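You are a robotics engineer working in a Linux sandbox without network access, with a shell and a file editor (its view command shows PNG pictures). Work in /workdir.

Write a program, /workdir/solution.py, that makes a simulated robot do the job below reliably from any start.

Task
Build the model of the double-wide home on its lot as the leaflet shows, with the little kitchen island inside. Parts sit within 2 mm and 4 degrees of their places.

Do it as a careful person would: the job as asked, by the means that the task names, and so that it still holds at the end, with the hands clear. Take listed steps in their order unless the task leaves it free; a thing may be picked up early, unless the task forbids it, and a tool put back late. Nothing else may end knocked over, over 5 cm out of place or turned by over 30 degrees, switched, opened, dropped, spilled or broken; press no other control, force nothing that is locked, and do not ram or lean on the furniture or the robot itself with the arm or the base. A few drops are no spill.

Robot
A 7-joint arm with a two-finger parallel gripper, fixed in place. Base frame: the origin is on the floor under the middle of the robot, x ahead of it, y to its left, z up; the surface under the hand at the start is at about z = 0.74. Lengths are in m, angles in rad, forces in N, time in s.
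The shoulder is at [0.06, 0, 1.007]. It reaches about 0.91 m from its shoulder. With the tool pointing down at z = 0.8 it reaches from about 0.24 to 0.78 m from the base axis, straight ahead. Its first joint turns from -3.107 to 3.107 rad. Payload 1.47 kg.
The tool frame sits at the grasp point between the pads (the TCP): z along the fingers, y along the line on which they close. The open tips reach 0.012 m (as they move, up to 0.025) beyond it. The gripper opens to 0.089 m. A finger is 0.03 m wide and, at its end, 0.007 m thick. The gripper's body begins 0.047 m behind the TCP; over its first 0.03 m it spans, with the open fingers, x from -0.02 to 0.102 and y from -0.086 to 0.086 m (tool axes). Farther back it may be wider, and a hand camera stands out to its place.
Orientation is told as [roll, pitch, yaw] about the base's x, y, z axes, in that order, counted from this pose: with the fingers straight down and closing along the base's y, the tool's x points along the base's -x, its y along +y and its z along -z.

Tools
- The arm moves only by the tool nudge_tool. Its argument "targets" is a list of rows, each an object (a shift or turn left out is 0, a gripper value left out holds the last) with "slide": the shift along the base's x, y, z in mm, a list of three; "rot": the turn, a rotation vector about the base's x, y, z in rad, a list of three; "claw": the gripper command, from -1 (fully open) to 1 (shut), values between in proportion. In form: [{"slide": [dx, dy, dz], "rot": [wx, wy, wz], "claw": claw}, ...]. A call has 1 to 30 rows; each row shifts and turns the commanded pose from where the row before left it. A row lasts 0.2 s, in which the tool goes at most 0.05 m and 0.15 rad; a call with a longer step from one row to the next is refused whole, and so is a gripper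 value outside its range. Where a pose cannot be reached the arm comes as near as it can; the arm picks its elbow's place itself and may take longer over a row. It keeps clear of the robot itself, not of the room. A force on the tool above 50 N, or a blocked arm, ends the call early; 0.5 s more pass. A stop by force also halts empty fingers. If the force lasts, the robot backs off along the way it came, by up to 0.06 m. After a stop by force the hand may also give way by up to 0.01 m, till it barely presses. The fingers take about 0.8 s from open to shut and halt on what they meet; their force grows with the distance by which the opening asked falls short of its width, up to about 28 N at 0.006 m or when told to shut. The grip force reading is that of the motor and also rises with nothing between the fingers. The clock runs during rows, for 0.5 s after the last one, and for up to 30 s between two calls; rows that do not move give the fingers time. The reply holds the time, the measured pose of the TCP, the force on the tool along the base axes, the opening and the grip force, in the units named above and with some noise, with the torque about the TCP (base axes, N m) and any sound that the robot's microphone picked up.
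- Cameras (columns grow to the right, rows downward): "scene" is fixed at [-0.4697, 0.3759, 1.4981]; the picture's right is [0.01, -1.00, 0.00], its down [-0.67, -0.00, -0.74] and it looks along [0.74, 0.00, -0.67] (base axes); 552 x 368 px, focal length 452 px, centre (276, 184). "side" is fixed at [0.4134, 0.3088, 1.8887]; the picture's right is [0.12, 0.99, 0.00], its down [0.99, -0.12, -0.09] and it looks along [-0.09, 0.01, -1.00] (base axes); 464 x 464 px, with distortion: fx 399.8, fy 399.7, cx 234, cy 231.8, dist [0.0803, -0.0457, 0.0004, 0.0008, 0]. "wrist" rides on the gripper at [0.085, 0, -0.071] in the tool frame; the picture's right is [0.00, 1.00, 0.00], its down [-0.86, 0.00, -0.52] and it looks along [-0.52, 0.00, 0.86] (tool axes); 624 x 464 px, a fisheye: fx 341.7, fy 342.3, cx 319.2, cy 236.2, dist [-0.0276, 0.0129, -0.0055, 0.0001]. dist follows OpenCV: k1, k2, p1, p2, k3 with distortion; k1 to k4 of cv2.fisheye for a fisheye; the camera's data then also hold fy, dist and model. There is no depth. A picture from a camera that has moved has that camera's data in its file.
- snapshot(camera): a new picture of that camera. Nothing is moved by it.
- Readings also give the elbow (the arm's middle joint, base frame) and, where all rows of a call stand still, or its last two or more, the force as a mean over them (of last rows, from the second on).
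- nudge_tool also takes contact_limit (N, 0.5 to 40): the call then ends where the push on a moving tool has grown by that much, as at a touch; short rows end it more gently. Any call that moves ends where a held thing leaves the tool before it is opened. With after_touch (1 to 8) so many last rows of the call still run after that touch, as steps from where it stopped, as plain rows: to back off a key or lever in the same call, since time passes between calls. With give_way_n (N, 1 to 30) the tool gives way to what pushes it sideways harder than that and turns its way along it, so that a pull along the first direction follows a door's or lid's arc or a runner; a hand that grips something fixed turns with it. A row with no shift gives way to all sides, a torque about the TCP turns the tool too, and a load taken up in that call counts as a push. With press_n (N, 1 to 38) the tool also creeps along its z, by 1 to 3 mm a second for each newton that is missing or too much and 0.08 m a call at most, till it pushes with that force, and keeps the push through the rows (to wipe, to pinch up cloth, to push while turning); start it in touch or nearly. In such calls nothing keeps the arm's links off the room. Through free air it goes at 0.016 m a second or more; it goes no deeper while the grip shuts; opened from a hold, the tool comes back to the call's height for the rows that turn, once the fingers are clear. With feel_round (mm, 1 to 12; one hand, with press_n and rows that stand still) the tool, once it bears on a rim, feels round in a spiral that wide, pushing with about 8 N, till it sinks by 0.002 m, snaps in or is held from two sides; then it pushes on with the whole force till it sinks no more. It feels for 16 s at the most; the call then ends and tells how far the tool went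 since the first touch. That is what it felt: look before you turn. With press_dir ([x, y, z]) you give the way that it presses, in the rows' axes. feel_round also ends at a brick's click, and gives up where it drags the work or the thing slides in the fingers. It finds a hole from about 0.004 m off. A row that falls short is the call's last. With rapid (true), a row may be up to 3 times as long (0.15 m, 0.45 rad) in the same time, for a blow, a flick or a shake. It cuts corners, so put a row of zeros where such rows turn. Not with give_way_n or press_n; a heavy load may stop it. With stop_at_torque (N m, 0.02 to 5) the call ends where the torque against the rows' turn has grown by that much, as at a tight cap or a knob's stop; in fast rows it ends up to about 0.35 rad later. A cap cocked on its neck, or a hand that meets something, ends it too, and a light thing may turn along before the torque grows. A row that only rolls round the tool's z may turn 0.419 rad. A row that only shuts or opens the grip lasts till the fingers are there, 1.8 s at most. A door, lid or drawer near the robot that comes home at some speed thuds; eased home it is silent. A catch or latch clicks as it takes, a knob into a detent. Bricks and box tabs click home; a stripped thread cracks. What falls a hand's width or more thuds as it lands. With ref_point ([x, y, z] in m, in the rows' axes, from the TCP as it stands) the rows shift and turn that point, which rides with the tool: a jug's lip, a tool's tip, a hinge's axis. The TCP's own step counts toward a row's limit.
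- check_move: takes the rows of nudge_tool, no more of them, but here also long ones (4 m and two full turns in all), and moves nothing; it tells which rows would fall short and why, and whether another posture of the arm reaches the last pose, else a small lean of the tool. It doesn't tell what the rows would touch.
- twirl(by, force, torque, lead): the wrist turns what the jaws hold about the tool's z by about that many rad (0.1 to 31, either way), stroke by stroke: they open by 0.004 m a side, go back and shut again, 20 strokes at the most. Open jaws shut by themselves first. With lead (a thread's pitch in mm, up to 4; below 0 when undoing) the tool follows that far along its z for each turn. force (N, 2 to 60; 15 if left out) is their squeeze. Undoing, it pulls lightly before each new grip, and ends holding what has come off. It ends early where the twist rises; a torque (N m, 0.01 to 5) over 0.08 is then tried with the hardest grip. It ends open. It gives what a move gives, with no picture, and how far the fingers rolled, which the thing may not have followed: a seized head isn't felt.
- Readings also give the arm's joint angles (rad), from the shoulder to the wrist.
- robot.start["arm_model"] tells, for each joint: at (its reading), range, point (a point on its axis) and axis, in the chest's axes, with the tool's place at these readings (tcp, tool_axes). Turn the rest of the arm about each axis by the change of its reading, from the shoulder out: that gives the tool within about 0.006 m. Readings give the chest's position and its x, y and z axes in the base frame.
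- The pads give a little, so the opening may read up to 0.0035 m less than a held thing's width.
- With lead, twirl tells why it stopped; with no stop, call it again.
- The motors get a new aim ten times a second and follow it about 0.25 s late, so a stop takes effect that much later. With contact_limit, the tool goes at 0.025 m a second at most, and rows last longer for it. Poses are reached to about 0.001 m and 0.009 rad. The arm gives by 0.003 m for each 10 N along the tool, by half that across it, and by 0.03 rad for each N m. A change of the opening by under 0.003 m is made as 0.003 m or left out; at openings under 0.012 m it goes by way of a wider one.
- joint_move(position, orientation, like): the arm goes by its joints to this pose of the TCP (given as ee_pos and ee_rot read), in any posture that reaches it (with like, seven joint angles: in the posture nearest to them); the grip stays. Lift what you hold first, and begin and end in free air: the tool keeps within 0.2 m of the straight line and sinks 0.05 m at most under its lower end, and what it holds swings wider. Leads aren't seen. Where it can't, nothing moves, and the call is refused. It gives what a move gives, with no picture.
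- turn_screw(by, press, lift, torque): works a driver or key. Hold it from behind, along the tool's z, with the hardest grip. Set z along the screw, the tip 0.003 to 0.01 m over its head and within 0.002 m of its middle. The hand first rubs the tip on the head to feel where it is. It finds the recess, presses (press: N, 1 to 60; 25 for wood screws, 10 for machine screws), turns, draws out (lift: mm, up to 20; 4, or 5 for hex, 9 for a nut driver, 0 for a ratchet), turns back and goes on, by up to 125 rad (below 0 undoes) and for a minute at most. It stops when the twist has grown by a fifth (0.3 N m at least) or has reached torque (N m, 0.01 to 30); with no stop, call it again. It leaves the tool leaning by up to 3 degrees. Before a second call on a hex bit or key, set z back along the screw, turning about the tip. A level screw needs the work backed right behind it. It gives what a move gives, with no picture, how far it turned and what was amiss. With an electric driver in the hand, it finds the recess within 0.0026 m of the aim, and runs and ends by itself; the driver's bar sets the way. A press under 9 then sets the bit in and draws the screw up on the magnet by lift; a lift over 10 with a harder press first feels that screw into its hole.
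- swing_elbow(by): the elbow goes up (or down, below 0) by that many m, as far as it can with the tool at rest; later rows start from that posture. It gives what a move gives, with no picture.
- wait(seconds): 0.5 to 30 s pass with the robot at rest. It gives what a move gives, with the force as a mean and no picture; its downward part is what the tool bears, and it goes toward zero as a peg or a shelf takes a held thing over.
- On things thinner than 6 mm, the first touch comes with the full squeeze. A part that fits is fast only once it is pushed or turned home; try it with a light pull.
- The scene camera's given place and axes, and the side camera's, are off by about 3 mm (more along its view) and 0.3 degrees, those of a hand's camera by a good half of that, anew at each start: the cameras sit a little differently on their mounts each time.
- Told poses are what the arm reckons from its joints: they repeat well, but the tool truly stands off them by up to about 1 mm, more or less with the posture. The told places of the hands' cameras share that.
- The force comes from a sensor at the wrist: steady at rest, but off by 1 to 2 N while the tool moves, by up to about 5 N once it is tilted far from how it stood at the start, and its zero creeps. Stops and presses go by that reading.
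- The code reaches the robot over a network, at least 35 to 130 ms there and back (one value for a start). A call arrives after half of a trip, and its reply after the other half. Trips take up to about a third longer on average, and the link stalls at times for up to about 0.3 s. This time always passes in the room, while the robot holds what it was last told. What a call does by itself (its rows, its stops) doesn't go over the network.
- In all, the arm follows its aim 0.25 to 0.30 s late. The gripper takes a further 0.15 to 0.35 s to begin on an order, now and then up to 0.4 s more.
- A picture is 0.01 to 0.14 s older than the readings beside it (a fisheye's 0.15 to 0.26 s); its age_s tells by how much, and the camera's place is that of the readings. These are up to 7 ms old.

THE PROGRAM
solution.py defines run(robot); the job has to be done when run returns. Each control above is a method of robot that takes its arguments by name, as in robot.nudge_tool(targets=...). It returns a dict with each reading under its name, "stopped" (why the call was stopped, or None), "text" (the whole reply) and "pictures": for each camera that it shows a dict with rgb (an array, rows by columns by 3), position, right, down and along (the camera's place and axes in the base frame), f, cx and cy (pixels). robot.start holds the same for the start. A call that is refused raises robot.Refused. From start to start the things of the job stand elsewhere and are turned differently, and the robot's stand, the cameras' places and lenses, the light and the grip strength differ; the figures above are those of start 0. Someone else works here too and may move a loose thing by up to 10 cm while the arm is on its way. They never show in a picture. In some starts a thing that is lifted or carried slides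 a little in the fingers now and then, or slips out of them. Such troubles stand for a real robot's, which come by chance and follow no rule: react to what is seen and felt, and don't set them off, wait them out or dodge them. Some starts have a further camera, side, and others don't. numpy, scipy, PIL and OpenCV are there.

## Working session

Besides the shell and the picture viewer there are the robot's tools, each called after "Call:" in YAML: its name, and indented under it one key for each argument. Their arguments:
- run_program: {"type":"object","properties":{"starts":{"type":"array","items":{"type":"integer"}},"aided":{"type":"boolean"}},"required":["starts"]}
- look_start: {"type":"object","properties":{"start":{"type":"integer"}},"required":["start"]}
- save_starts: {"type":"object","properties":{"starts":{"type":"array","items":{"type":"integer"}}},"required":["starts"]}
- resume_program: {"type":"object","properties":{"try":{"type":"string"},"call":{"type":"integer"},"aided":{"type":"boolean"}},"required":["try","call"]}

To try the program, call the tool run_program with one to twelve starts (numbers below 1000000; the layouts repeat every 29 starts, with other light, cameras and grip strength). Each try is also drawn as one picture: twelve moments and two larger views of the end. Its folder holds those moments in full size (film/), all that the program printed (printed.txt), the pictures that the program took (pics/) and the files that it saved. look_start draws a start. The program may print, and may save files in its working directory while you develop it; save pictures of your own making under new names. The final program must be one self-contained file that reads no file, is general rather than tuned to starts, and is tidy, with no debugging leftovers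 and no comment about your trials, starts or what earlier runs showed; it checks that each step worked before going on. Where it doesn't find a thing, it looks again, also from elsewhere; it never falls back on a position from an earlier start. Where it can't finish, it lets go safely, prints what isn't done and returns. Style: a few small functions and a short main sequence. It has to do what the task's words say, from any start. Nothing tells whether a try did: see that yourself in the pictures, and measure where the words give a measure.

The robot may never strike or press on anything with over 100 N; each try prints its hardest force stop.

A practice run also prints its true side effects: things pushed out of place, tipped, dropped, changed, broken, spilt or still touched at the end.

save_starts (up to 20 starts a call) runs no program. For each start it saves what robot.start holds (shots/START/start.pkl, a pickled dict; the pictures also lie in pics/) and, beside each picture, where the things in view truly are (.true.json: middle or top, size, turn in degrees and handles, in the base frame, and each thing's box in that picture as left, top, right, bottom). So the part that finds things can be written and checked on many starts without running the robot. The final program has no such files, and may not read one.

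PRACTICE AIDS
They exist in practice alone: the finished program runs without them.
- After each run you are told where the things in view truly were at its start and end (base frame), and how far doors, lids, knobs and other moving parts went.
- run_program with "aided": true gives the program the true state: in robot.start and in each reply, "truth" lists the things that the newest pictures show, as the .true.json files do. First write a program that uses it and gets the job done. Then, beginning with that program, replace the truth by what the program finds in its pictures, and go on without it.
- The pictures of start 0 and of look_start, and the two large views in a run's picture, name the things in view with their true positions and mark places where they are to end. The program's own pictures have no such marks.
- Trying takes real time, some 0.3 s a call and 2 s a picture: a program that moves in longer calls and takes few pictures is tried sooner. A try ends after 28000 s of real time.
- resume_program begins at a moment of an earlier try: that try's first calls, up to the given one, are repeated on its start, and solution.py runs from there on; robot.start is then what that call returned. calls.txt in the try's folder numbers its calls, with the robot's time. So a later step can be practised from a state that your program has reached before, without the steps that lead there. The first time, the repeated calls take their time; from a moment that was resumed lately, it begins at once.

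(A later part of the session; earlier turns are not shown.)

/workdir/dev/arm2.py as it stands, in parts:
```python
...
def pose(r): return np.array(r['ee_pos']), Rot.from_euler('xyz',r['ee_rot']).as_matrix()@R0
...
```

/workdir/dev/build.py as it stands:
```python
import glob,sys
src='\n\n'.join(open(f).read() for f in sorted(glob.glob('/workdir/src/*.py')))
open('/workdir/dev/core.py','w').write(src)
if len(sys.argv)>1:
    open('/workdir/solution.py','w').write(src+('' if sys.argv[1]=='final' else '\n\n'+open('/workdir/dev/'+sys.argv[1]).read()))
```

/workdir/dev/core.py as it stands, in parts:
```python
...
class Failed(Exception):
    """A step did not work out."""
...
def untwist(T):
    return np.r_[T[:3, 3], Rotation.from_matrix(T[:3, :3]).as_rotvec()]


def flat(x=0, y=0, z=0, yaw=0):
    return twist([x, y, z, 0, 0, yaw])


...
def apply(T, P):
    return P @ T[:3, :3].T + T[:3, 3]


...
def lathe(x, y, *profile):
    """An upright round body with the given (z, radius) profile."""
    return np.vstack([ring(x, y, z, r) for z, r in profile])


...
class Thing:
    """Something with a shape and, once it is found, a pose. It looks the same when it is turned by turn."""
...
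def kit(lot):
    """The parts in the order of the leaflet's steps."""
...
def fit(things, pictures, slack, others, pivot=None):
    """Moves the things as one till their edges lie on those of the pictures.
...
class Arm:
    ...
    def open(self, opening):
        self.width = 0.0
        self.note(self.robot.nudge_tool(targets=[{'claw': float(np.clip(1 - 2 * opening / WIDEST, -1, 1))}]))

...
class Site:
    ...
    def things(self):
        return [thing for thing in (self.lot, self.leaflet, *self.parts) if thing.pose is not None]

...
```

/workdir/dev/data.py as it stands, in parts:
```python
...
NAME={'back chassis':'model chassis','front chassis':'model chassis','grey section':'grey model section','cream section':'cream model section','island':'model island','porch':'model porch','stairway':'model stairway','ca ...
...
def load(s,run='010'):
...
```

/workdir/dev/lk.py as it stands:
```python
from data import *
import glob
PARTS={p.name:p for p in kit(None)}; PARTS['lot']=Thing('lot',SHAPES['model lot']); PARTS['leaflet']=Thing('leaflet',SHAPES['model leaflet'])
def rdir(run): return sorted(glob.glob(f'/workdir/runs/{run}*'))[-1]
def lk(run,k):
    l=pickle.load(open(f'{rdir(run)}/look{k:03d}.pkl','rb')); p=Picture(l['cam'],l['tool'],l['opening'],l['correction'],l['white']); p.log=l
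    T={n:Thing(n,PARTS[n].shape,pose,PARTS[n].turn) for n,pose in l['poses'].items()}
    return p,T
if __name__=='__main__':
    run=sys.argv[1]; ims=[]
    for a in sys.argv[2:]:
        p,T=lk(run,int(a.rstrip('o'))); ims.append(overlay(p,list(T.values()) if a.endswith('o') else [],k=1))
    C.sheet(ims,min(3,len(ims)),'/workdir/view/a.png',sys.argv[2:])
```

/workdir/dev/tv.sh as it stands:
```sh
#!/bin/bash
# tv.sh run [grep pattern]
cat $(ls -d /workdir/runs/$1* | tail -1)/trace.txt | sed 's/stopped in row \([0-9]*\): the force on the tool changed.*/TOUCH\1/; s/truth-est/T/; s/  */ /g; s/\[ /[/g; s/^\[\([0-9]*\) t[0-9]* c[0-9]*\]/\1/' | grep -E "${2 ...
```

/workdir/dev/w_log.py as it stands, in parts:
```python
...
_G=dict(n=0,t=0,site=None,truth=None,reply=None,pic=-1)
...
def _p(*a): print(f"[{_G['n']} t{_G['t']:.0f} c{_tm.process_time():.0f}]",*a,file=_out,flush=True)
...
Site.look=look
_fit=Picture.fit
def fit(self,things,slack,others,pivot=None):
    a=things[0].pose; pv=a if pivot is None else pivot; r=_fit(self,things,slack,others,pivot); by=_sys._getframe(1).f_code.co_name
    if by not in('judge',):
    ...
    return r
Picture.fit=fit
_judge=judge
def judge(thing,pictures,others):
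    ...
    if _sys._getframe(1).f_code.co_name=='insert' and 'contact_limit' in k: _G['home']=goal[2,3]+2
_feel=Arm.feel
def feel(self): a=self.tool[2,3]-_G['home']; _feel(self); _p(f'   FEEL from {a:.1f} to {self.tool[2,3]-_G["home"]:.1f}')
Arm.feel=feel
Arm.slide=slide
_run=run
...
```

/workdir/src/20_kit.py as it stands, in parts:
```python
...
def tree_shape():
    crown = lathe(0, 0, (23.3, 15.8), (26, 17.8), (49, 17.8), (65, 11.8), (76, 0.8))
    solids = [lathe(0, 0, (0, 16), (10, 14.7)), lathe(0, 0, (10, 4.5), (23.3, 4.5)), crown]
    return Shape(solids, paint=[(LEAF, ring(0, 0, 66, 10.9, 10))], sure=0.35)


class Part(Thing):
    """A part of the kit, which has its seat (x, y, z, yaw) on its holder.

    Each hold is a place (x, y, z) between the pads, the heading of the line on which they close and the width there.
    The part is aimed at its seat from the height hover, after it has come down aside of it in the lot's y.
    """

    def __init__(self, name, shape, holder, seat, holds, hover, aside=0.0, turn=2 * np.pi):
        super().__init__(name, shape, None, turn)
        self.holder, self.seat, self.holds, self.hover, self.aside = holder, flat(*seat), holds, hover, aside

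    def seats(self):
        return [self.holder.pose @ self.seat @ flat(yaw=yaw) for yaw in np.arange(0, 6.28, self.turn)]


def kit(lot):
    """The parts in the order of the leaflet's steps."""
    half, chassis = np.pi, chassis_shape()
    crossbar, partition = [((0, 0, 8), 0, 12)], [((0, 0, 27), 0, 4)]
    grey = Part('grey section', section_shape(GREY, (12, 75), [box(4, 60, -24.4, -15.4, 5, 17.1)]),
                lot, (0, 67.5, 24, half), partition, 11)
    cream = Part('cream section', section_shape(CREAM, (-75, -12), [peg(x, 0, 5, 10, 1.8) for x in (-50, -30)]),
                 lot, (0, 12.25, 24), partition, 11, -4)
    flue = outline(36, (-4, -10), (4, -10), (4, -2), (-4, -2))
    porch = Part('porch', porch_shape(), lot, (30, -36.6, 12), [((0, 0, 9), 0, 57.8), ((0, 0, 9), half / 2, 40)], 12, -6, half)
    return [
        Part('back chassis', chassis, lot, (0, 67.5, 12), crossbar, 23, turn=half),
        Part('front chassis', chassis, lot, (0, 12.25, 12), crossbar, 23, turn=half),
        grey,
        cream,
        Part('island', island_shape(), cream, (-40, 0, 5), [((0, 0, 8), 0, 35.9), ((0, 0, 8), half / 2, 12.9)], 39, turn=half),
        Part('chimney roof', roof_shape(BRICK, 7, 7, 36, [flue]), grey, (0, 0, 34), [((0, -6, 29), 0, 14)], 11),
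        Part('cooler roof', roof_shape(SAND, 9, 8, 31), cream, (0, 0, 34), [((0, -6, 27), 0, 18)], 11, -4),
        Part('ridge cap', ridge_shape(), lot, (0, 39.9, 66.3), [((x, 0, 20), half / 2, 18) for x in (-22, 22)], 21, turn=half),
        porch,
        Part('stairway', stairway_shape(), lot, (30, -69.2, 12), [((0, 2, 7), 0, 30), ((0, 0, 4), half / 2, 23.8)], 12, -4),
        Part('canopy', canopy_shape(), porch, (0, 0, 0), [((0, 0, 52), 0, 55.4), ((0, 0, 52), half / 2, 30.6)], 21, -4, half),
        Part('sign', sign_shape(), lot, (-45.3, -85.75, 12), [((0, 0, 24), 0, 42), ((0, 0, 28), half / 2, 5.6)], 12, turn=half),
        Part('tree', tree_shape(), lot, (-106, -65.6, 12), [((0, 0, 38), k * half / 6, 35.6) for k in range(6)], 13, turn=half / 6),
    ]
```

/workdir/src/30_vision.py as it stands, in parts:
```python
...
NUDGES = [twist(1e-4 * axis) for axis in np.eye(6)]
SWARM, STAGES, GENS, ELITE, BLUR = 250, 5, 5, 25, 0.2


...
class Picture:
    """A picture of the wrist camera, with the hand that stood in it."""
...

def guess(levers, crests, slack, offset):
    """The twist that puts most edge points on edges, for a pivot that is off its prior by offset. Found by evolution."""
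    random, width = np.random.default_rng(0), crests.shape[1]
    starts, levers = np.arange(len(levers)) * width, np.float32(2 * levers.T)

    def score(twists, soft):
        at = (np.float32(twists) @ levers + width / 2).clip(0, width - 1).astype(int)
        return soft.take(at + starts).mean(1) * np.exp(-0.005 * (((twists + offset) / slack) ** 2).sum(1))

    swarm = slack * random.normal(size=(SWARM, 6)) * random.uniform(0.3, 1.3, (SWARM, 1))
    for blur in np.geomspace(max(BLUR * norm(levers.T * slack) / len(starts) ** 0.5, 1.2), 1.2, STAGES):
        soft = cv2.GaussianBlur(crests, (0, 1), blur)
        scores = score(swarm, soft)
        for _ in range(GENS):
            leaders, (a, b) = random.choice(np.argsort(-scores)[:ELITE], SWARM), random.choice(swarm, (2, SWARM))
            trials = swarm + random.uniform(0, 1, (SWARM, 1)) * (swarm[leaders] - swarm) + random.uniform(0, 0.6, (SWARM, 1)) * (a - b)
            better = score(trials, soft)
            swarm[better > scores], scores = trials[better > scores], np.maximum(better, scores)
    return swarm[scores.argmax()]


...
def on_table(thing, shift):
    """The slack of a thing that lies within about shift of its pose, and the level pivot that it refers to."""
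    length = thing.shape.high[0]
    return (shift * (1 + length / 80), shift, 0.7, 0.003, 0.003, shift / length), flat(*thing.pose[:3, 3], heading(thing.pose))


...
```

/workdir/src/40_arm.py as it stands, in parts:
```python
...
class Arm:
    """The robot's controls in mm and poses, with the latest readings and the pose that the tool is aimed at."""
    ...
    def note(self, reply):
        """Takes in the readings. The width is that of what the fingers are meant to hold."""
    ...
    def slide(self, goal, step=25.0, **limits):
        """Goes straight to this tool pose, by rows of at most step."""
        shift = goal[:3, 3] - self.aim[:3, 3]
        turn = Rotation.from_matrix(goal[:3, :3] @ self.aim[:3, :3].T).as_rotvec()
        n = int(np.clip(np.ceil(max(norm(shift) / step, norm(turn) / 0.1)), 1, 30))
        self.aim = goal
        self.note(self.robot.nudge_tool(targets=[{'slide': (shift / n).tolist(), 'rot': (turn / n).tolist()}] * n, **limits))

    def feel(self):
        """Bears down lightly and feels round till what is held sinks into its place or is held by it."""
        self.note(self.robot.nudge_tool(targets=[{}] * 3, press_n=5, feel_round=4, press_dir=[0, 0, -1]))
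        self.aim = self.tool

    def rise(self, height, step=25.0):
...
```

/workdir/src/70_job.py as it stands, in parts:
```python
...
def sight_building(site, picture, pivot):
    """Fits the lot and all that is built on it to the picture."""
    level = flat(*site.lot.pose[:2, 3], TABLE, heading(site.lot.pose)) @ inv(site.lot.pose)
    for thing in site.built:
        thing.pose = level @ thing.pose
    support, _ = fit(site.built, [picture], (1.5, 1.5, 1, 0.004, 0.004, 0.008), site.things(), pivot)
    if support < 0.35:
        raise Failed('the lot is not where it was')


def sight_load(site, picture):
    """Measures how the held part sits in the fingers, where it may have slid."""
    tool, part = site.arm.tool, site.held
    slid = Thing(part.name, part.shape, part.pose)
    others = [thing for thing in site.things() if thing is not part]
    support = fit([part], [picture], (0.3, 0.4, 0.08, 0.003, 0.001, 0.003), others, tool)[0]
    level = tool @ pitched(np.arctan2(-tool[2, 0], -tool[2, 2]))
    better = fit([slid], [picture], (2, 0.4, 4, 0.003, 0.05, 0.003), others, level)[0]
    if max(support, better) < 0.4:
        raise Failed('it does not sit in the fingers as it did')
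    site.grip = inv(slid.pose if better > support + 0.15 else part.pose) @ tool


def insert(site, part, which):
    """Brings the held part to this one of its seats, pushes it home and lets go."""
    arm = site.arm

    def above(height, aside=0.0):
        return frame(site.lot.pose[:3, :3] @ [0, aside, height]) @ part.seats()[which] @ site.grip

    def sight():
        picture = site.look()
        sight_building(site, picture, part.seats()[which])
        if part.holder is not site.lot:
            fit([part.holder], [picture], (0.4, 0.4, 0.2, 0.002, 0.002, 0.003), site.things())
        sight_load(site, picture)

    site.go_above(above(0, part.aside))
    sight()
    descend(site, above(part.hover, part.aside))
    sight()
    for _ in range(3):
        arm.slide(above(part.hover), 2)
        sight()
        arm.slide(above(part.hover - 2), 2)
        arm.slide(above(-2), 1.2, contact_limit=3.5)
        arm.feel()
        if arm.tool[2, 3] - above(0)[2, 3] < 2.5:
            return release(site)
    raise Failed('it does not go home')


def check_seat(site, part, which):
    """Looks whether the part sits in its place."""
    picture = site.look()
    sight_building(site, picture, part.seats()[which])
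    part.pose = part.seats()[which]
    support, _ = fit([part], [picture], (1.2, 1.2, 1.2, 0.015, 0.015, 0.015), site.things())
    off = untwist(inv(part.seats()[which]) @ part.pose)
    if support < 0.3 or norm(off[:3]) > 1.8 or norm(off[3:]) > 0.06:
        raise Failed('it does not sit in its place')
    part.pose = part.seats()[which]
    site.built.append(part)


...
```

View /workdir/view/a.png

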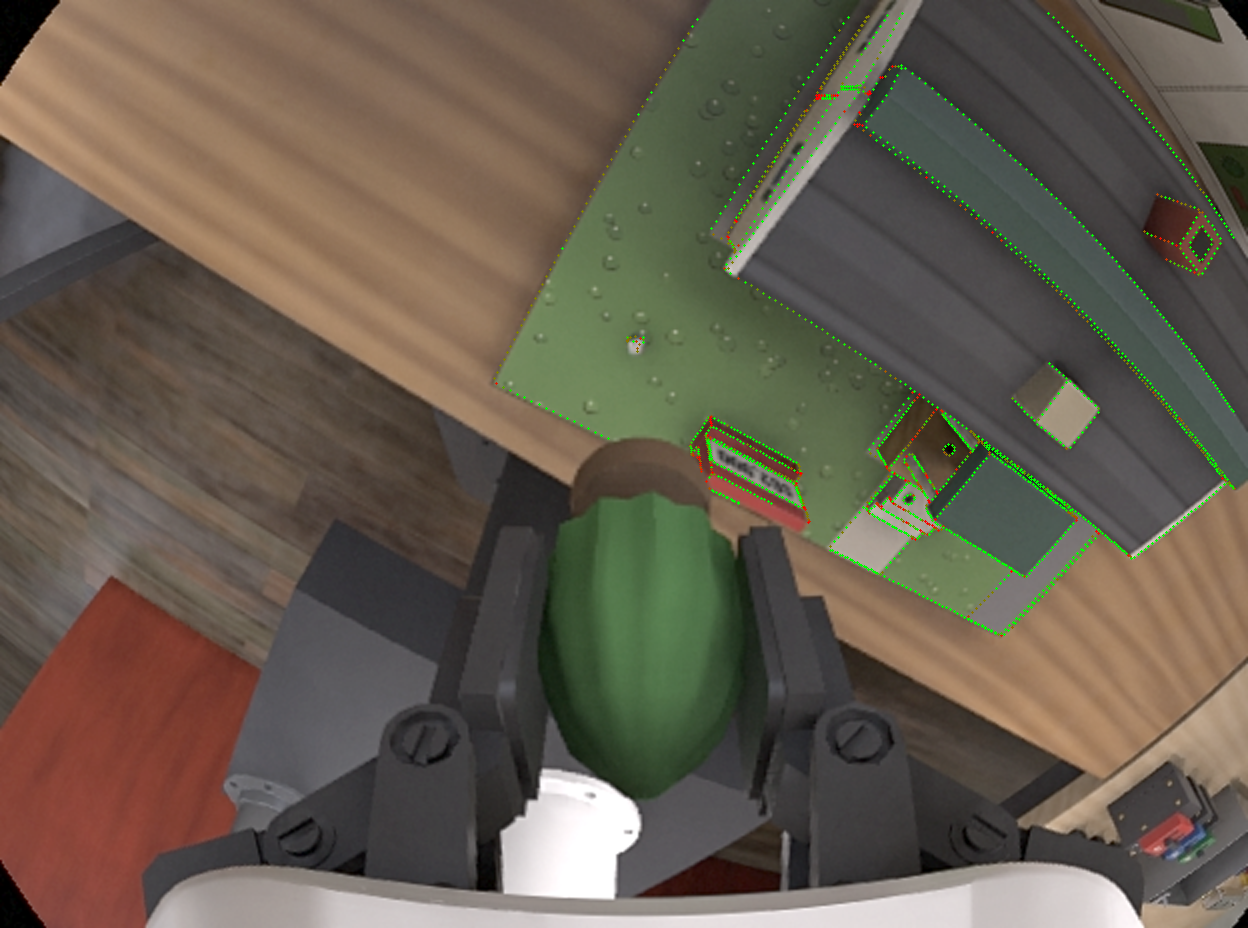

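```bash
cd /workdir; export OMP_NUM_THREADS=1 OPENBLAS_NUM_THREADS=1; cat > dev/t24.py <<'E'
from lk import *
K={p.name:p for p in kit(Thing('lot',None))}
for d in sorted(glob.glob('/workdir/runs/01[568]*')):
    run=d.split('/')[-1]
    for f in sorted(glob.glob(d+'/look*.pkl')):
        l=pickle.load(open(f,'rb'))
        if l['by']!='check_seat': continue
        k=int(f[-7:-4]); name=pickle.load(open(f'{d}/look{k-1:03d}.pkl','rb'))['held']
        p,T=lk(run,k); t=T[name]; o=list(T.values()); b=[T[n] for n in l['built']]; P=K[name]
        if P.holder.name not in T: continue
        seats=lambda:[T[P.holder.name].pose@P.seat@flat(yaw=y) for y in np.arange(0,6.28,P.turn)]
        w=np.argmin([norm((s-t.pose)[:3,:3]) for s in seats()])
        sb=fit(b,[p],(1.5,1.5,1,.004,.004,.008),o,seats()[w])[0]
        a=seats()[w]; t.pose=a; s1=fit([t],[p],(.4,.4,.3,.004,.003,.004),o); 
        r=3/(t.shape.high-t.shape.low)[[1,0,0]]*1.5
        t.pose=a; s2=fit([t],[p],(2,2,2.5,*r),o); e=untwist(inv(a)@t.pose)
        tr=min([x for x in l['truth'] if x['name']==NAME.get(name,name)],key=lambda x:norm(1000*np.array(x['centre'])-a[:3,3]))
        print(f'{run:12}{k:4} {name:14} b{sb:.2f} tight {s1[0]:.2f} wide {s2[0]:.2f} n{s2[1]:4}',e[:3].round(1),np.degrees(e[3:]).round(1),'T tilt',tr['tilt'],'dz',round(1000*tr['centre'][2]-apply(a,(t.shape.low+t.shape.high)/2)[2],1))
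E
python3 dev/t24.py
```

```text
015_start1    15 back chassis   b0.79 tight 0.76 wide 0.76 n 692 [ 0.3 -0.1 -0.1] [ 0. -0.  0.] T tilt 0 dz -0.5
015_start1    22 front chassis  b0.76 tight 0.80 wide 0.80 n 702 [-0.  -0.1  0. ] [-0.3 -0.1  0.1] T tilt 0 dz -0.2
015_start9    13 back chassis   b0.88 tight 0.82 wide 0.81 n 699 [ 0.3  0.  -0.1] [-0.1 -0.  -0.2] T tilt 0 dz -0.2
015_start9    21 front chassis  b0.83 tight 0.80 wide 0.81 n 690 [-0.   0.3 -0.3] [0.2 0.  0.1] T tilt 0 dz -0.4
015_start9    28 grey section   b0.81 tight 0.81 wide 0.80 n 773 [-0.1 -0.   0.3] [-0.4 -0.1  0.2] T tilt 0 dz 0.1
015_start9    35 cream section  b0.81 tight 0.82 wide 0.81 n 610 [-0.1 -0.1  0.4] [-0.1  0.1  0.2] T tilt 0 dz 0.5
015_start9    42 island         b0.81 tight 0.69 wide 0.71 n 179 [ 0.3  0.3 -0.6] [ 5.   0.6 -1.5] T tilt 0 dz -0.6
015_start9    49 chimney roof   b0.84 tight 0.81 wide 0.81 n 656 [ 0.3 -0.2  0.4] [-0.2  0.1 -0.1] T tilt 0 dz -0.1
015_start9    56 cooler roof    b0.81 tight 0.87 wide 0.87 n 629 [-0.3  0.1  0.3] [-0.2 -0.1 -0.1] T tilt 0 dz -0.4
015_start9    63 ridge cap      b0.84 tight 0.80 wide 0.82 n 237 [ 0.7 -0.5  0.9] [ 0.7 -0.3  0.1] T tilt 0 dz 0.3
015_start9    70 porch          b0.80 tight 0.72 wide 0.74 n  75 [-0.   0.3 -0.9] [ 1.1 -0.2 -0.4] T tilt 0 dz -1.0
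015_start9    84 stairway       b0.78 tight 0.66 wide 0.66 n 103 [0.5 0.1 0.1] [-0.1 -0.2 -0.2] T tilt 0 dz -0.4
015_start9    91 canopy         b0.83 tight 0.92 wide 0.92 n 119 [ 0.3 -0.5 -0.3] [-0.7 -0.3  0.1] T tilt 0 dz -0.3
016_start1    18 back chassis   b0.79 tight 0.76 wide 0.77 n 697 [-0.3 -0.  -0.2] [ 0.2 -0.   0.1] T tilt 0 dz -0.2
016_start1    25 front chassis  b0.75 tight 0.73 wide 0.73 n 694 [ 0.7 -0.3 -0.1] [ 0.   0.  -0.3] T tilt 0 dz -0.1
016_start1    32 grey section   b0.71 tight 0.81 wide 0.81 n 754 [0.1 0.3 0. ] [-0.2 -0.1 -0.1] T tilt 0 dz -0.1
016_start1    39 cream section  b0.78 tight 0.82 wide 0.82 n 620 [-0.1  0.1  0.3] [-0.2  0.   0. ] T tilt 0 dz 0.2
016_start1    53 island         b0.68 tight 0.64 wide 0.64 n 194 [0.3 0.2 0.8] [-1.5 -0.2 -0.2] T tilt 0 dz -0.4
016_start1    60 chimney roof   b0.79 tight 0.76 wide 0.78 n 657 [-0.2 -0.4  0.3] [-0.2 -0.1 -0. ] T tilt 0 dz 0.2
016_start1    67 cooler roof    b0.72 tight 0.73 wide 0.74 n 401 [-0.  -1.1  0.4] [-0.3  0.  -0.1] T tilt 0 dz -0.5
016_start1    74 ridge cap      b0.70 tight 0.80 wide 0.85 n 191 [ 0.8 -0.3 -0.7] [ 0.5 -0.2 -0.3] T tilt 0 dz -0.8
016_start1    81 porch          b0.60 tight 0.80 wide 0.81 n 250 [-0.   0.7  0.2] [-0.3  0.  -0.1] T tilt 0 dz -0.2
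016_start1    92 stairway       b0.70 tight 0.76 wide 0.75 n 191 [-0.1  1.  -0.3] [ 0.5 -0.  -0. ] T tilt 0 dz -0.4
016_start1    99 canopy         b0.74 tight 0.91 wide 0.91 n 119 [ 0.2 -0.7 -0.1] [ 0.  -0.1  0. ] T tilt 0 dz -0.2
016_start1   111 sign           b0.70 tight 0.82 wide 0.81 n 279 [0.1 0.1 0.1] [ 0.2  0.1 -0.1] T tilt 0 dz 0.2
016_start2    17 back chassis   b0.88 tight 0.79 wide 0.80 n 684 [-0.6 -0.1 -0.2] [ 0.  -0.1  0.1] T tilt 0 dz -0.4
016_start2    24 front chassis  b0.78 tight 0.82 wide 0.82 n 685 [ 0.1  0.  -0.2] [-0.   0.2  0. ] T tilt 0 dz -0.3
016_start2    35 grey section   b0.68 tight 0.85 wide 0.85 n 766 [-0.6 -0.4  0. ] [ 0.  -0.1 -0.3] T tilt 0 dz -0.1
016_start2    42 cream section  b0.82 tight 0.86 wide 0.86 n 654 [0.1 0.2 0.1] [ 0.1 -0.1  0. ] T tilt 0 dz 0.3
016_start2    49 island         b0.80 tight 0.67 wide 0.69 n 169 [-0.4 -0.1 -0.3] [-0.   1.2  1.1] T tilt 0 dz -0.6
016_start2    56 chimney roof   b0.68 tight 0.49 wide 0.61 n 420 [-0.4 -2.3  0.4] [-3.8 -0.3 -0.3] T tilt 7 dz 4.0
016_start2    63 cooler roof    b0.67 tight 0.84 wide 0.85 n 631 [0.4 0.4 0.2] [ 0.2 -0.1  0. ] T tilt 0 dz -0.5
016_start2    72 ridge cap      b0.70 tight 0.87 wide 0.92 n 180 [-0.7 -0.4  1.9] [-2.1  0.1  0.5] T tilt 2 dz 1.8
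016_start2    80 porch          b0.70 tight 0.86 wide 0.86 n 111 [ 0.   0.3 -0.1] [-0.3 -0.1 -0.3] T tilt 0 dz -0.9
016_start2    94 stairway       b0.85 tight 0.77 wide 0.77 n 103 [-0.3 -0.1 -0.4] [ 1.3  0.6 -0.6] T tilt 0 dz -0.8
016_start2   101 canopy         b0.71 tight 0.93 wide 0.93 n 115 [-1.1  0.8 -0.8] [ 0.2 -0.  -0.1] T tilt 0 dz -0.9
016_start2   108 sign           b0.69 tight 0.75 wide 0.78 n 274 [ 0.1  0.2 -0.4] [ 0.7 -0.5  0. ] T tilt 0 dz 0.7
016_start4    20 back chassis   b0.89 tight 0.84 wide 0.84 n 680 [-0.2 -0.  -0.2] [ 0.3 -0.1 -0.1] T tilt 0 dz 0.0
016_start4    27 front chassis  b0.87 tight 0.83 wide 0.83 n 697 [-0.  -0.4 -0.1] [-0.1  0.   0.2] T tilt 0 dz -0.1
016_start4    39 grey section   b0.77 tight 0.83 wide 0.84 n 779 [0.3 0.2 0.1] [-0.1  0.  -0.1] T tilt 0 dz -0.3
016_start4    46 cream section  b0.83 tight 0.84 wide 0.84 n 613 [-0.   0.   0.4] [-0.1 -0.  -0.1] T tilt 0 dz 0.1
016_start4    63 island         b0.80 tight 0.74 wide 0.73 n 164 [-0.1  0.1 -0.6] [ 2.6 -0.7  1. ] T tilt 0 dz -0.7
016_start4    70 chimney roof   b0.82 tight 0.83 wide 0.83 n 406 [ 0.5 -1.4  0.4] [-0.3 -0.   0.4] T tilt 0 dz -0.0
016_start4    77 cooler roof    b0.83 tight 0.89 wide 0.89 n 528 [ 0.3  0.7 -0. ] [ 0.2 -0.1 -0.2] T tilt 0 dz -0.9
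016_start4    84 ridge cap      b0.83 tight 0.90 wide 0.92 n 186 [-1.2 -0.   1.1] [ 0.5 -0.1  0.1] T tilt 0 dz 0.9
016_start4    91 porch          b0.79 tight 0.82 wide 0.83 n  74 [0.  0.1 0.4] [-0.6  0.1 -0. ] T tilt 0 dz -0.4
016_start4    99 stairway       b0.86 tight 0.83 wide 0.84 n 103 [ 0.3 -0.1 -0.7] [-0.2 -0.3 -0. ] T tilt 0 dz -0.6
016_start4   110 canopy         b0.87 tight 0.94 wide 0.93 n 118 [-0.6 -0.3 -0.1] [ 0.1  0.2 -0.2] T tilt 0 dz -0.4
016_start4   120 sign           b0.76 tight 0.89 wide 0.89 n 249 [ 0.2 -0.7 -1.1] [-0.6 -0.   0.1] T tilt 0 dz -0.9
018_start10   14 back chassis   b0.52 tight 0.47 wide 0.48 n 611 [-0.3 -1.4 -0.1] [0.9 0.1 0.1] T tilt 0 dz -0.2
018_start12   13 back chassis   b0.63 tight 0.70 wide 0.71 n 674 [ 0.6 -1.4 -0.6] [-0.5  0.1  0.7] T tilt 0 dz -0.5
018_start6    13 back chassis   b0.46 tight 0.30 wide 0.78 n 496 [ 3.9 -1.  -2.2] [-0.4  0.3 -1. ] T tilt 0 dz -2.3
018_start6    23 front chassis  b0.57 tight 0.51 wide 0.51 n 707 [ 0.5  0.7 -0.6] [-0.5  0.1 -0.5] T tilt 0 dz -0.3
018_start7    19 back chassis   b0.82 tight 0.80 wide 0.80 n 685 [ 0.1 -0.2 -0.3] [0.1 0.1 0.3] T tilt 0 dz -0.2
018_start7    26 front chassis  b0.74 tight 0.86 wide 0.86 n 687 [-0.7  0.5 -0.2] [ 0.2 -0.2 -0.1] T tilt 0 dz -0.2
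018_start7    33 grey section   b0.49 tight 0.49 wide 0.49 n 693 [-1.2  0.1 -0.3] [0.4 0.1 0.2] T tilt 0 dz 0.0
018_start7    53 cream section  b0.83 tight 0.78 wide 0.79 n 765 [-0.6  0.1 -0.2] [0.  0.1 0.1] T tilt 0 dz -0.3
018_start7    60 island         b0.86 tight 0.82 wide 0.80 n  98 [ 0.  -0.6 -0.3] [-5.9  2.  -1.4] T tilt 0 dz -0.4
018_start7    73 chimney roof   b0.72 tight 0.73 wide 0.74 n 415 [-1.  -0.1  0.3] [-0.3 -0.1 -0.6] T tilt 0 dz -0.2
018_start7    92 ridge cap      b0.56 tight 0.13 wide 0.57 n 395 [-1.   4.1  3.3] [-16.5  -0.2   0.5] T tilt 73 dz -6.4
018_start7   114 stairway       b0.52 tight 0.71 wide 0.70 n 153 [ 0.1 -0.3 -0.9] [ 0.1 -0.3  0.4] T tilt 0 dz -0.6
018_start8    13 back chassis   b0.91 tight 0.85 wide 0.86 n 690 [-0.  -0.6 -0.2] [-0.2  0.1  0. ] T tilt 0 dz -0.3
018_start8    20 front chassis  b0.60 tight 0.61 wide 0.62 n 715 [-0.3 -0.6 -0.2] [-0.9  0.   0.1] T tilt 0 dz -0.1
018_start8    27 grey section   b0.74 tight 0.83 wide 0.87 n 765 [-1.4  0.7  0.2] [-0.3 -0.3 -0.3] T tilt 0 dz 0.4
```

```bash
cd /workdir; python3 - <<'E'
import re
def sub(f,a,b,n=1):
    s=open(f).read(); assert s.count(a)>=1,(f,a); open(f,'w').write(s.replace(a,b) if n==0 else s.replace(a,b,n))
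V='src/30_vision.py'
sub(V,"SWARM, STAGES, GENS, ELITE, BLUR = 250, 5, 5, 25, 0.2\n","")
sub(V,'''    swarm = slack * random.normal(size=(SWARM, 6)) * random.uniform(0.3, 1.3, (SWARM, 1))
    for blur in np.geomspace(max(BLUR * norm(levers.T * slack) / len(starts) ** 0.5, 1.2), 1.2, STAGES):
        soft = cv2.GaussianBlur(crests, (0, 1), blur)
        scores = score(swarm, soft)
        for _ in range(GENS):
            leaders, (a, b) = random.choice(np.argsort(-scores)[:ELITE], SWARM), random.choice(swarm, (2, SWARM))
            trials = swarm + random.uniform(0, 1, (SWARM, 1)) * (swarm[leaders] - swarm) + random.uniform(0, 0.6, (SWARM, 1)) * (a - b)
''','''    swarm = slack * random.normal(size=(size, 6)) * random.uniform(0.3, 1.3, (size, 1))
    for blur in np.geomspace(max(0.2 * norm(levers.T * slack) / len(starts) ** 0.5, 1.2), 1.2, 5):
        soft = cv2.GaussianBlur(crests, (0, 1), blur)
        scores = score(swarm, soft)
        for _ in range(4):
            leaders, (a, b) = random.choice(np.argsort(-scores)[:size // 10], size), random.choice(swarm, (2, size))
            trials = swarm + random.uniform(0, 1, (size, 1)) * (swarm[leaders] - swarm) + random.uniform(0, 0.6, (size, 1)) * (a - b)
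''')
sub(V,"def guess(levers, crests, slack, offset):","def guess(levers, crests, slack, offset, size=400):")
sub(V,'''    """The slack of a thing that lies within about shift of its pose, and the level pivot that it refers to."""''','''    """The slack of a thing that may have slid by about shift, and the level pivot that it refers to."""''')
sub(V,"shift, 0.7, 0.003, 0.003, shift / length)","shift, 0.03, 0.001, 0.001, shift / length)")
K='src/20_kit.py'
sub(K,"lathe(0, 0, (0, 16), (10, 14.7))","lathe(0, 0, (0, 16), (10, 15.7))")
sub(K,'''    The part is aimed at its seat from the height hover, after it has come down aside of it in the lot's y.
    """

    def __init__(self, name, shape, holder, seat, holds, hover, aside=0.0, turn=2 * np.pi):
        super().__init__(name, shape, None, turn)
        self.holder, self.seat, self.holds, self.hover, self.aside = holder, flat(*seat), holds, hover, aside
''','''    The part sinks by depth into its seat. It is aimed from the height hover, after it has come down aside in the lot's y.
    """

    def __init__(self, name, shape, holder, seat, holds, depth, aside=0.0, turn=2 * np.pi, hover=None):
        super().__init__(name, shape, None, turn)
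        self.holder, self.seat, self.holds, self.aside = holder, flat(*seat), holds, aside
        self.depth, self.hover = depth, hover or depth + 6
''')
s=open(K).read()
s=s.replace("partition, 11","partition, 6").replace("40)], 12, -6","40)], 7, -6").replace("crossbar, 23","crossbar, 18").replace("12.9)], 39, turn=half","12.9)], 5, turn=half, hover=40")
s=s.replace("0, 14)], 11","0, 14)], 6").replace("0, 18)], 11","0, 18)], 6").replace("(-22, 22)], 21","(-22, 22)], 14").replace("23.8)], 12","23.8)], 7").replace("30.6)], 21","30.6)], 16").replace("5.6)], 12","5.6)], 7").replace("range(6)], 13","range(6)], 7")
open(K,'w').write(s)
A='src/40_arm.py'
sub(A,'''    def feel(self):
        """Bears down lightly and feels round till what is held sinks into its place or is held by it."""
        self.note(self.robot.nudge_tool(targets=[{}] * 3, press_n=5, feel_round=4, press_dir=[0, 0, -1]))
        self.aim = self.tool
''','''    def press(self, force, **search):
        """Bears straight down with this force."""
        self.note(self.robot.nudge_tool(targets=[{}] * 5, press_n=force, press_dir=[0, 0, -1], **search))
        self.aim = self.tool
''')
J='src/70_job.py'
sub(J,'''    support, _ = fit(site.built, [picture], (1.5, 1.5, 1, 0.004, 0.004, 0.008), site.things(), pivot)
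    if support < 0.35:
        raise Failed('the lot is not where it was')
''','''    pivot = inv(site.lot.pose) @ level @ pivot
    for shift in (2, 6, 12):
        slack = (shift, shift, 1, 0.004, 0.004, shift / 200)
        support, _ = fit(site.built, [picture], slack, site.things(), site.lot.pose @ pivot)
        if support > 0.7:
            break
    if support < 0.5:
        raise Failed('the lot is not where it was')
''')
sub(J,"(2, 0.4, 4, 0.003, 0.05, 0.003)","(2.5, 0.4, 4, 0.003, 0.07, 0.003)")
sub(J,"better > support + 0.15","better > support + 0.1")
sub(J,'''        arm.slide(above(-2), 1.2, contact_limit=3.5)
        arm.feel()
        if arm.tool[2, 3] - above(0)[2, 3] < 2.5:
''','''        arm.slide(above(-2), 1.2, contact_limit=3.5)
        if arm.tool[2, 3] > above(part.depth - 2.5)[2, 3]:
            arm.press(5, feel_round=4)
        arm.press(8)
        if arm.tool[2, 3] < above(2)[2, 3]:
''')
sub(J,'''    support, _ = fit([part], [picture], (1.2, 1.2, 1.2, 0.015, 0.015, 0.015), site.things())
    off = untwist(inv(part.seats()[which]) @ part.pose)
    if support < 0.3 or norm(off[:3]) > 1.8 or norm(off[3:]) > 0.06:
''','''    support, _ = fit([part], [picture], (2, 2, 2, 0.04, 0.02, 0.02), site.things())
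    off = norm(apply(part.pose, part.shape.corners) - apply(part.seats()[which], part.shape.corners), axis=1).max()
    if support < 0.5 or off > 2.6:
''')
L='dev/w_log.py'
sub(L,'''_fit=Picture.fit
def fit(self,things,slack,others,pivot=None):
    a=things[0].pose; pv=a if pivot is None else pivot; r=_fit(self,things,slack,others,pivot); by=_sys._getframe(1).f_code.co_name''','''_fit=fit
def fit(things,pictures,slack,others,pivot=None):
    a=things[0].pose; pv=a if pivot is None else pivot; r=_fit(things,pictures,slack,others,pivot); by=_sys._getframe(1).f_code.co_name''')
sub(L,"Picture.fit=fit\n","")
sub(L,'''_feel=Arm.feel
def feel(self): a=self.tool[2,3]-_G['home']; _feel(self); _p(f'   FEEL from {a:.1f} to {self.tool[2,3]-_G["home"]:.1f}')
Arm.feel=feel
''','''_press=Arm.press
def press(self,f,**k): a=self.tool[:3,3]; _press(self,f,**k); _p(f'   PRESS {f} {k} from {a[2]-_G["home"]:.1f} to {self.tool[2,3]-_G["home"]:.1f}',(self.tool[:3,3]-a)[:2])
Arm.press=press
''')
E
grep -n "Part(" src/20_kit.py | cut -c1-170; python3 dev/build.py w_log.py
```

```text
103:class Part(Thing):
123:    grey = Part('grey section', section_shape(GREY, (12, 75), [box(4, 60, -24.4, -15.4, 5, 17.1)]),
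125:    cream = Part('cream section', section_shape(CREAM, (-75, -12), [peg(x, 0, 5, 10, 1.8) for x in (-50, -30)]),
128:    porch = Part('porch', porch_shape(), lot, (30, -36.6, 12), [((0, 0, 9), 0, 57.8), ((0, 0, 9), half / 2, 40)], 7, -6, half)
130:        Part('back chassis', chassis, lot, (0, 67.5, 12), crossbar, 18, turn=half),
131:        Part('front chassis', chassis, lot, (0, 12.25, 12), crossbar, 18, turn=half),
134:        Part('island', island_shape(), cream, (-40, 0, 5), [((0, 0, 8), 0, 35.9), ((0, 0, 8), half / 2, 12.9)], 5, turn=half, hover=40),
135:        Part('chimney roof', roof_shape(BRICK, 7, 7, 36, [flue]), grey, (0, 0, 34), [((0, -6, 29), 0, 14)], 6),
136:        Part('cooler roof', roof_shape(SAND, 9, 8, 31), cream, (0, 0, 34), [((0, -6, 27), 0, 18)], 6, -4),
137:        Part('ridge cap', ridge_shape(), lot, (0, 39.9, 66.3), [((x, 0, 20), half / 2, 18) for x in (-22, 22)], 14, turn=half),
139:        Part('stairway', stairway_shape(), lot, (30, -69.2, 12), [((0, 2, 7), 0, 30), ((0, 0, 4), half / 2, 23.8)], 7, -4),
140:        Part('canopy', canopy_shape(), porch, (0, 0, 0), [((0, 0, 52), 0, 55.4), ((0, 0, 52), half / 2, 30.6)], 16, -4, half),
141:        Part('sign', sign_shape(), lot, (-45.3, -85.75, 12), [((0, 0, 24), 0, 42), ((0, 0, 28), half / 2, 5.6)], 7, turn=half),
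142:        Part('tree', tree_shape(), lot, (-106, -65.6, 12), [((0, 0, 38), k * half / 6, 35.6) for k in range(6)], 7, turn=half / 6),
```

Call:
run_program:
  starts: [4,13]
  aided: true

```text
start 4: the program ran to its end; ended at 489 s after 288 calls; force stops 0; side effects: none; picture: runs/019_start4/film.png
truly, at the start (base frame, m): model lot middle [0.449, 0.048, 0.755], turned -84.0 degrees; model chassis middle [0.434, 0.259, 0.746], turned 1.0 degrees; model chassis middle [0.449, 0.364, 0.746], turned -8.0 degrees; cream model section middle [0.361, 0.521, 0.76], turned -95.0 degrees; grey model section middle [0.472, 0.565, 0.76], turned 96.0 degrees; model island middle [0.66, 0.538, 0.746], turned 142.0 degrees; cooler roof middle [0.459, -0.16, 0.755], turned 2.0 degrees; chimney roof middle [0.43, -0.247, 0.758], turned 4.0 degrees; ridge cap middle [0.422, -0.35, 0.752], turned 10.0 degrees; model porch middle [0.613, 0.41, 0.748], turned -122.0 degrees; model stairway middle [0.56, 0.486, 0.746], turned -3.0 degrees; porch canopy middle [0.646, -0.173, 0.768], turned -92.0 degrees; model tree middle [0.585, -0.288, 0.778], turned -77.0 degrees; yard sign middle [0.608, -0.228, 0.758], turned -1.0 degrees; model leaflet middle [0.639, 0.098, 0.89], turned -90.0 degrees; wide window middle [0.756, 0.1, 1.085], slid to -0.0 (shut 0.0, open 0.3)
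truly, at the end (base frame, m): model lot middle [0.443, 0.042, 0.755], turned -83.0 degrees; model chassis middle [0.51, 0.05, 0.758], turned 97.0 degrees; model chassis middle [0.456, 0.044, 0.758], turned -83.0 degrees; cream model section middle [0.456, 0.044, 0.784], turned -83.0 degrees; grey model section middle [0.51, 0.05, 0.784], turned 97.0 degrees; model island middle [0.466, 0.085, 0.775], turned -83.0 degrees; cooler roof middle [0.459, -0.16, 0.755], turned 2.0 degrees; chimney roof middle [0.43, -0.247, 0.758], turned 4.0 degrees; ridge cap middle [0.422, -0.35, 0.752], turned 10.0 degrees; model porch middle [0.613, 0.41, 0.748], turned -122.0 degrees; model stairway middle [0.56, 0.486, 0.746], turned -3.0 degrees; porch canopy middle [0.646, -0.173, 0.768], turned -92.0 degrees; model tree middle [0.585, -0.288, 0.778], turned -77.0 degrees; yard sign middle [0.608, -0.228, 0.758], turned -1.0 degrees; red double breaker middle [0.315, -0.485, 0.777], turned -90.0 degrees; blue breaker middle [0.315, -0.554, 0.777], turned -90.0 degrees
truly, parts that move: wide window slides from 0 (shut) to 300 (open) mm: -0 at the start, -0 to -0 on the way, -0 at the end
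island: it does not sit in its place
Not done: ['island', 'chimney roof', 'cooler roof', 'ridge cap', 'porch', 'stairway', 'canopy', 'sign', 'tree']

start 13: the program ran to its end; ended at 594 s after 397 calls; force stops 0; side effects: none; picture: runs/019_start13/film.png
truly, at the start (base frame, m): model lot middle [0.397, 0.003, 0.755], turned -97.0 degrees; model chassis middle [0.4, 0.202, 0.746], turned 0.0 degrees; model chassis middle [0.382, 0.274, 0.746], turned -6.0 degrees; cream model section middle [0.387, 0.376, 0.76], turned -10.0 degrees; grey model section middle [0.422, 0.533, 0.76], turned -4.0 degrees; model island middle [0.346, 0.454, 0.746], turned 37.0 degrees; cooler roof middle [0.418, -0.208, 0.755], turned -1.0 degrees; chimney roof middle [0.422, -0.301, 0.758], turned -8.0 degrees; ridge cap middle [0.419, -0.385, 0.752], turned -4.0 degrees; model porch middle [0.565, 0.314, 0.748], turned -90.0 degrees; model stairway middle [0.547, 0.397, 0.746], turned 73.0 degrees; porch canopy middle [0.598, -0.232, 0.768], turned -84.0 degrees; model tree middle [0.582, -0.302, 0.778], turned -72.0 degrees; yard sign middle [0.57, -0.41, 0.758], turned -180.0 degrees; model leaflet middle [0.584, 0.059, 0.89], turned -90.0 degrees
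truly, at the end (base frame, m): model lot middle [0.398, 0.003, 0.755], turned -97.0 degrees; model chassis middle [0.465, -0.005, 0.758], turned -97.0 degrees; model chassis middle [0.41, 0.002, 0.758], turned -97.0 degrees; cream model section middle [0.41, 0.001, 0.784], turned -97.0 degrees; grey model section middle [0.465, -0.005, 0.784], turned 83.0 degrees; model island middle [0.415, 0.041, 0.775], turned -96.0 degrees; cooler roof middle [0.409, 0.002, 0.813], turned -97.0 degrees; chimney roof middle [0.467, -0.005, 0.816], turned 83.0 degrees; ridge cap middle [0.439, -0.002, 0.819], turned -97.0 degrees; model porch middle [0.359, -0.023, 0.76], turned 83.0 degrees; model stairway middle [0.547, 0.397, 0.746], turned 73.0 degrees; porch canopy middle [0.598, -0.232, 0.768], turned -84.0 degrees; model tree middle [0.582, -0.302, 0.778], turned -72.0 degrees; yard sign middle [0.57, -0.41, 0.758], turned -180.0 degrees; red double breaker middle [0.265, -0.535, 0.777], turned -90.0 degrees; blue breaker middle [0.265, -0.604, 0.777], turned -90.0 degrees
truly, parts that move: wide window slides from 0 (shut) to 300 (open) mm: -0 at the start, -0 to -0 on the way, -0 at the end
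porch: it does not sit in its place
Not done: ['porch', 'stairway', 'canopy', 'sign', 'tree']
```

```bash
cd /workdir; for r in 019_start4 019_start13; do echo == $r; dev/tv.sh $r 'PLAN|PRESS|FAILED|TOUCH|tool went|check_seat' | cut -c1-190; done
```

```text
== 019_start4
56 PLAN back chassis 3.2 w12 at [0. 0. 31.02] pitch 0 head 90
83 nudge [0.01 0.03 -24. ] -> [516. 54.1 782.3] F [-0.2 -0.1 0.6] op 12.1 TOUCH21
84 PRESS 8 {} from 0.0 to 0.0 [0.1 0. ]
88 look 19 check_seat 
88 PLAN front chassis 1.7 w12 at [0. 0. 31.02] pitch 0 head -90
114 nudge [-0.03 -0.08 -24. ] -> [462.2 48.4 782.6] F [-0.2 0.1 0.7] op 12.1 TOUCH20
115 PRESS 8 {} from -0.3 to -0.3 [0.1 0. ]
119 look 26 check_seat 
119 PLAN grey section 1.9 w4 at [0. 2.89 43.4 ] pitch 10 head -90
146 nudge [0.02 0.01 -12. ] -> [514.4 53.3 812.1] F [0.2 0.2 -1. ] op 4.0 TOUCH9
147 PRESS 5 {'feel_round': 4} from 3.8 to -0.2 [-6.8 -4.5]
148 PRESS 8 {} from -0.2 to -0.3 [0. 0.1]
152 look 33 check_seat 
152 PLAN cream section 0.8 w4 at [0. 0. 37.65] pitch 0 head 90
177 nudge [0.04 0. -12. ] -> [457. 43.3 801.4] F [0.3 0. 1. ] op 4.0 TOUCH11
178 PRESS 8 {} from 0.4 to 0.3 [0.1 0.1]
182 look 40 check_seat 
182 PLAN island inf 
182 PLAN island 5.3 w35.9 at [0. 3.39 31.87] pitch -30 head 90
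206 nudge [0. 0. -12.] -> [426. 321.6 772.4] F [0.7 -0.5 1.1] op 36.0 TOUCH10
208 PLAN island 2.3 w35.9 at [0. 0. 28.37] pitch 0 head 90
234 nudge [-0.04 0.08 -40. ] -> [454.9 83.1 803.3] F [0.1 -0.3 0.8] op 36.0 TOUCH30
235 PRESS 8 {} from 1.3 to 1.0 [1.4 0.2]
239 look 51 check_seat 
239 FAILED it does not sit in its place
== 019_start13
27 PLAN back chassis 2.4 w12 at [0. 0. 31.02] pitch 0 head -90
59 PRESS 8 {} from -0.5 to -0.5 [0.1 0. ]
63 look 13 check_seat 
63 PLAN front chassis 2.5 w12 at [0. 0. 31.02] pitch 0 head -90
91 PRESS 8 {} from -0.1 to -0.2 [0. 0.]
95 look 20 check_seat 
95 PLAN grey section 1.8 w4 at [0. 4. 37.65] pitch 0 head 90
123 nudge [-0.03 -0.04 -12. ] -> [460.9 -4.7 801.6] F [-0.1 -0.4 -0.4] op 4.0 TOUCH10
124 PRESS 8 {} from 0.0 to -0.1 [0. 0.]
128 look 27 check_seat 
128 PLAN cream section 0.8 w4 at [0. 0. 37.65] pitch 0 head 90
155 nudge [0.03 -0. -12. ] -> [410. 1.2 801.3] F [0. -0.5 -0.7] op 4.0 TOUCH10
156 PRESS 8 {} from 0.1 to 0.1 [-0.1 0. ]
160 look 34 check_seat 
160 PLAN island 2.3 w35.9 at [0. 0. 28.37] pitch 0 head 90
185 nudge [0.11 0.04 -40. ] -> [415.3 40.6 803. ] F [0.3 -0.4 -0.7] op 35.6 TOUCH30
186 PRESS 5 {'feel_round': 4} from 2.9 to -2.2 [-1.6 0.8]
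187 PRESS 8 {} from -2.2 to -2.2 [0.1 0.1]
191 look 41 check_seat 
191 PLAN chimney roof 2.1 w14 at [0. -2.34 49.74] pitch 10 head -90
218 nudge [-0.02 0.05 -12. ] -> [466.6 -6.2 848.9] F [0. 0.2 -1.5] op 14.0 TOUCH11
219 PRESS 8 {} from 0.6 to 0.1 [1.2 0. ]
223 look 48 check_seat 
223 PLAN cooler roof 1.4 w18 at [0. -6. 48.1] pitch 0 head 90
251 nudge [-0.01 -0. -12. ] -> [403.2 2. 846.4] F [0.3 -0.9 -0.6] op 18.0 TOUCH11
252 PRESS 8 {} from -0.3 to -0.3 [0.2 0. ]
256 look 55 check_seat 
256 PLAN ridge cap 1.8 w18 at [-22. 0. 41.1] pitch 0 head -0
287 nudge [-0.15 0.16 -20. ] -> [435.8 -25.5 849.5] F [-0.4 -0.7 -0.4] op 18.0 TOUCH17
288 PRESS 8 {} from 0.6 to -0.4 [0.2 -0.2]
292 look 62 check_seat 
292 PLAN porch inf 
292 PLAN porch 3.1 w40.0 at [8.2 -0. 31.54] pitch -20 head -0
313 nudge [0. 0. -12.] -> [410.2 340.2 771.9] F [-0.1 -0.7 -0.2] op 40.0 TOUCH10
315 PLAN porch 2.4 w57.8 at [-0. -9. 28.37] pitch 0 head 90
343 nudge [-0.12 0.01 -13. ] -> [348.5 -21.9 781. ] F [-0.5 -0.4 -0.2] op 58.0 TOUCH10
344 PRESS 8 {} from 0.2 to -0.1 [0. 0.]
348 look 73 check_seat 
348 FAILED it does not sit in its place
```

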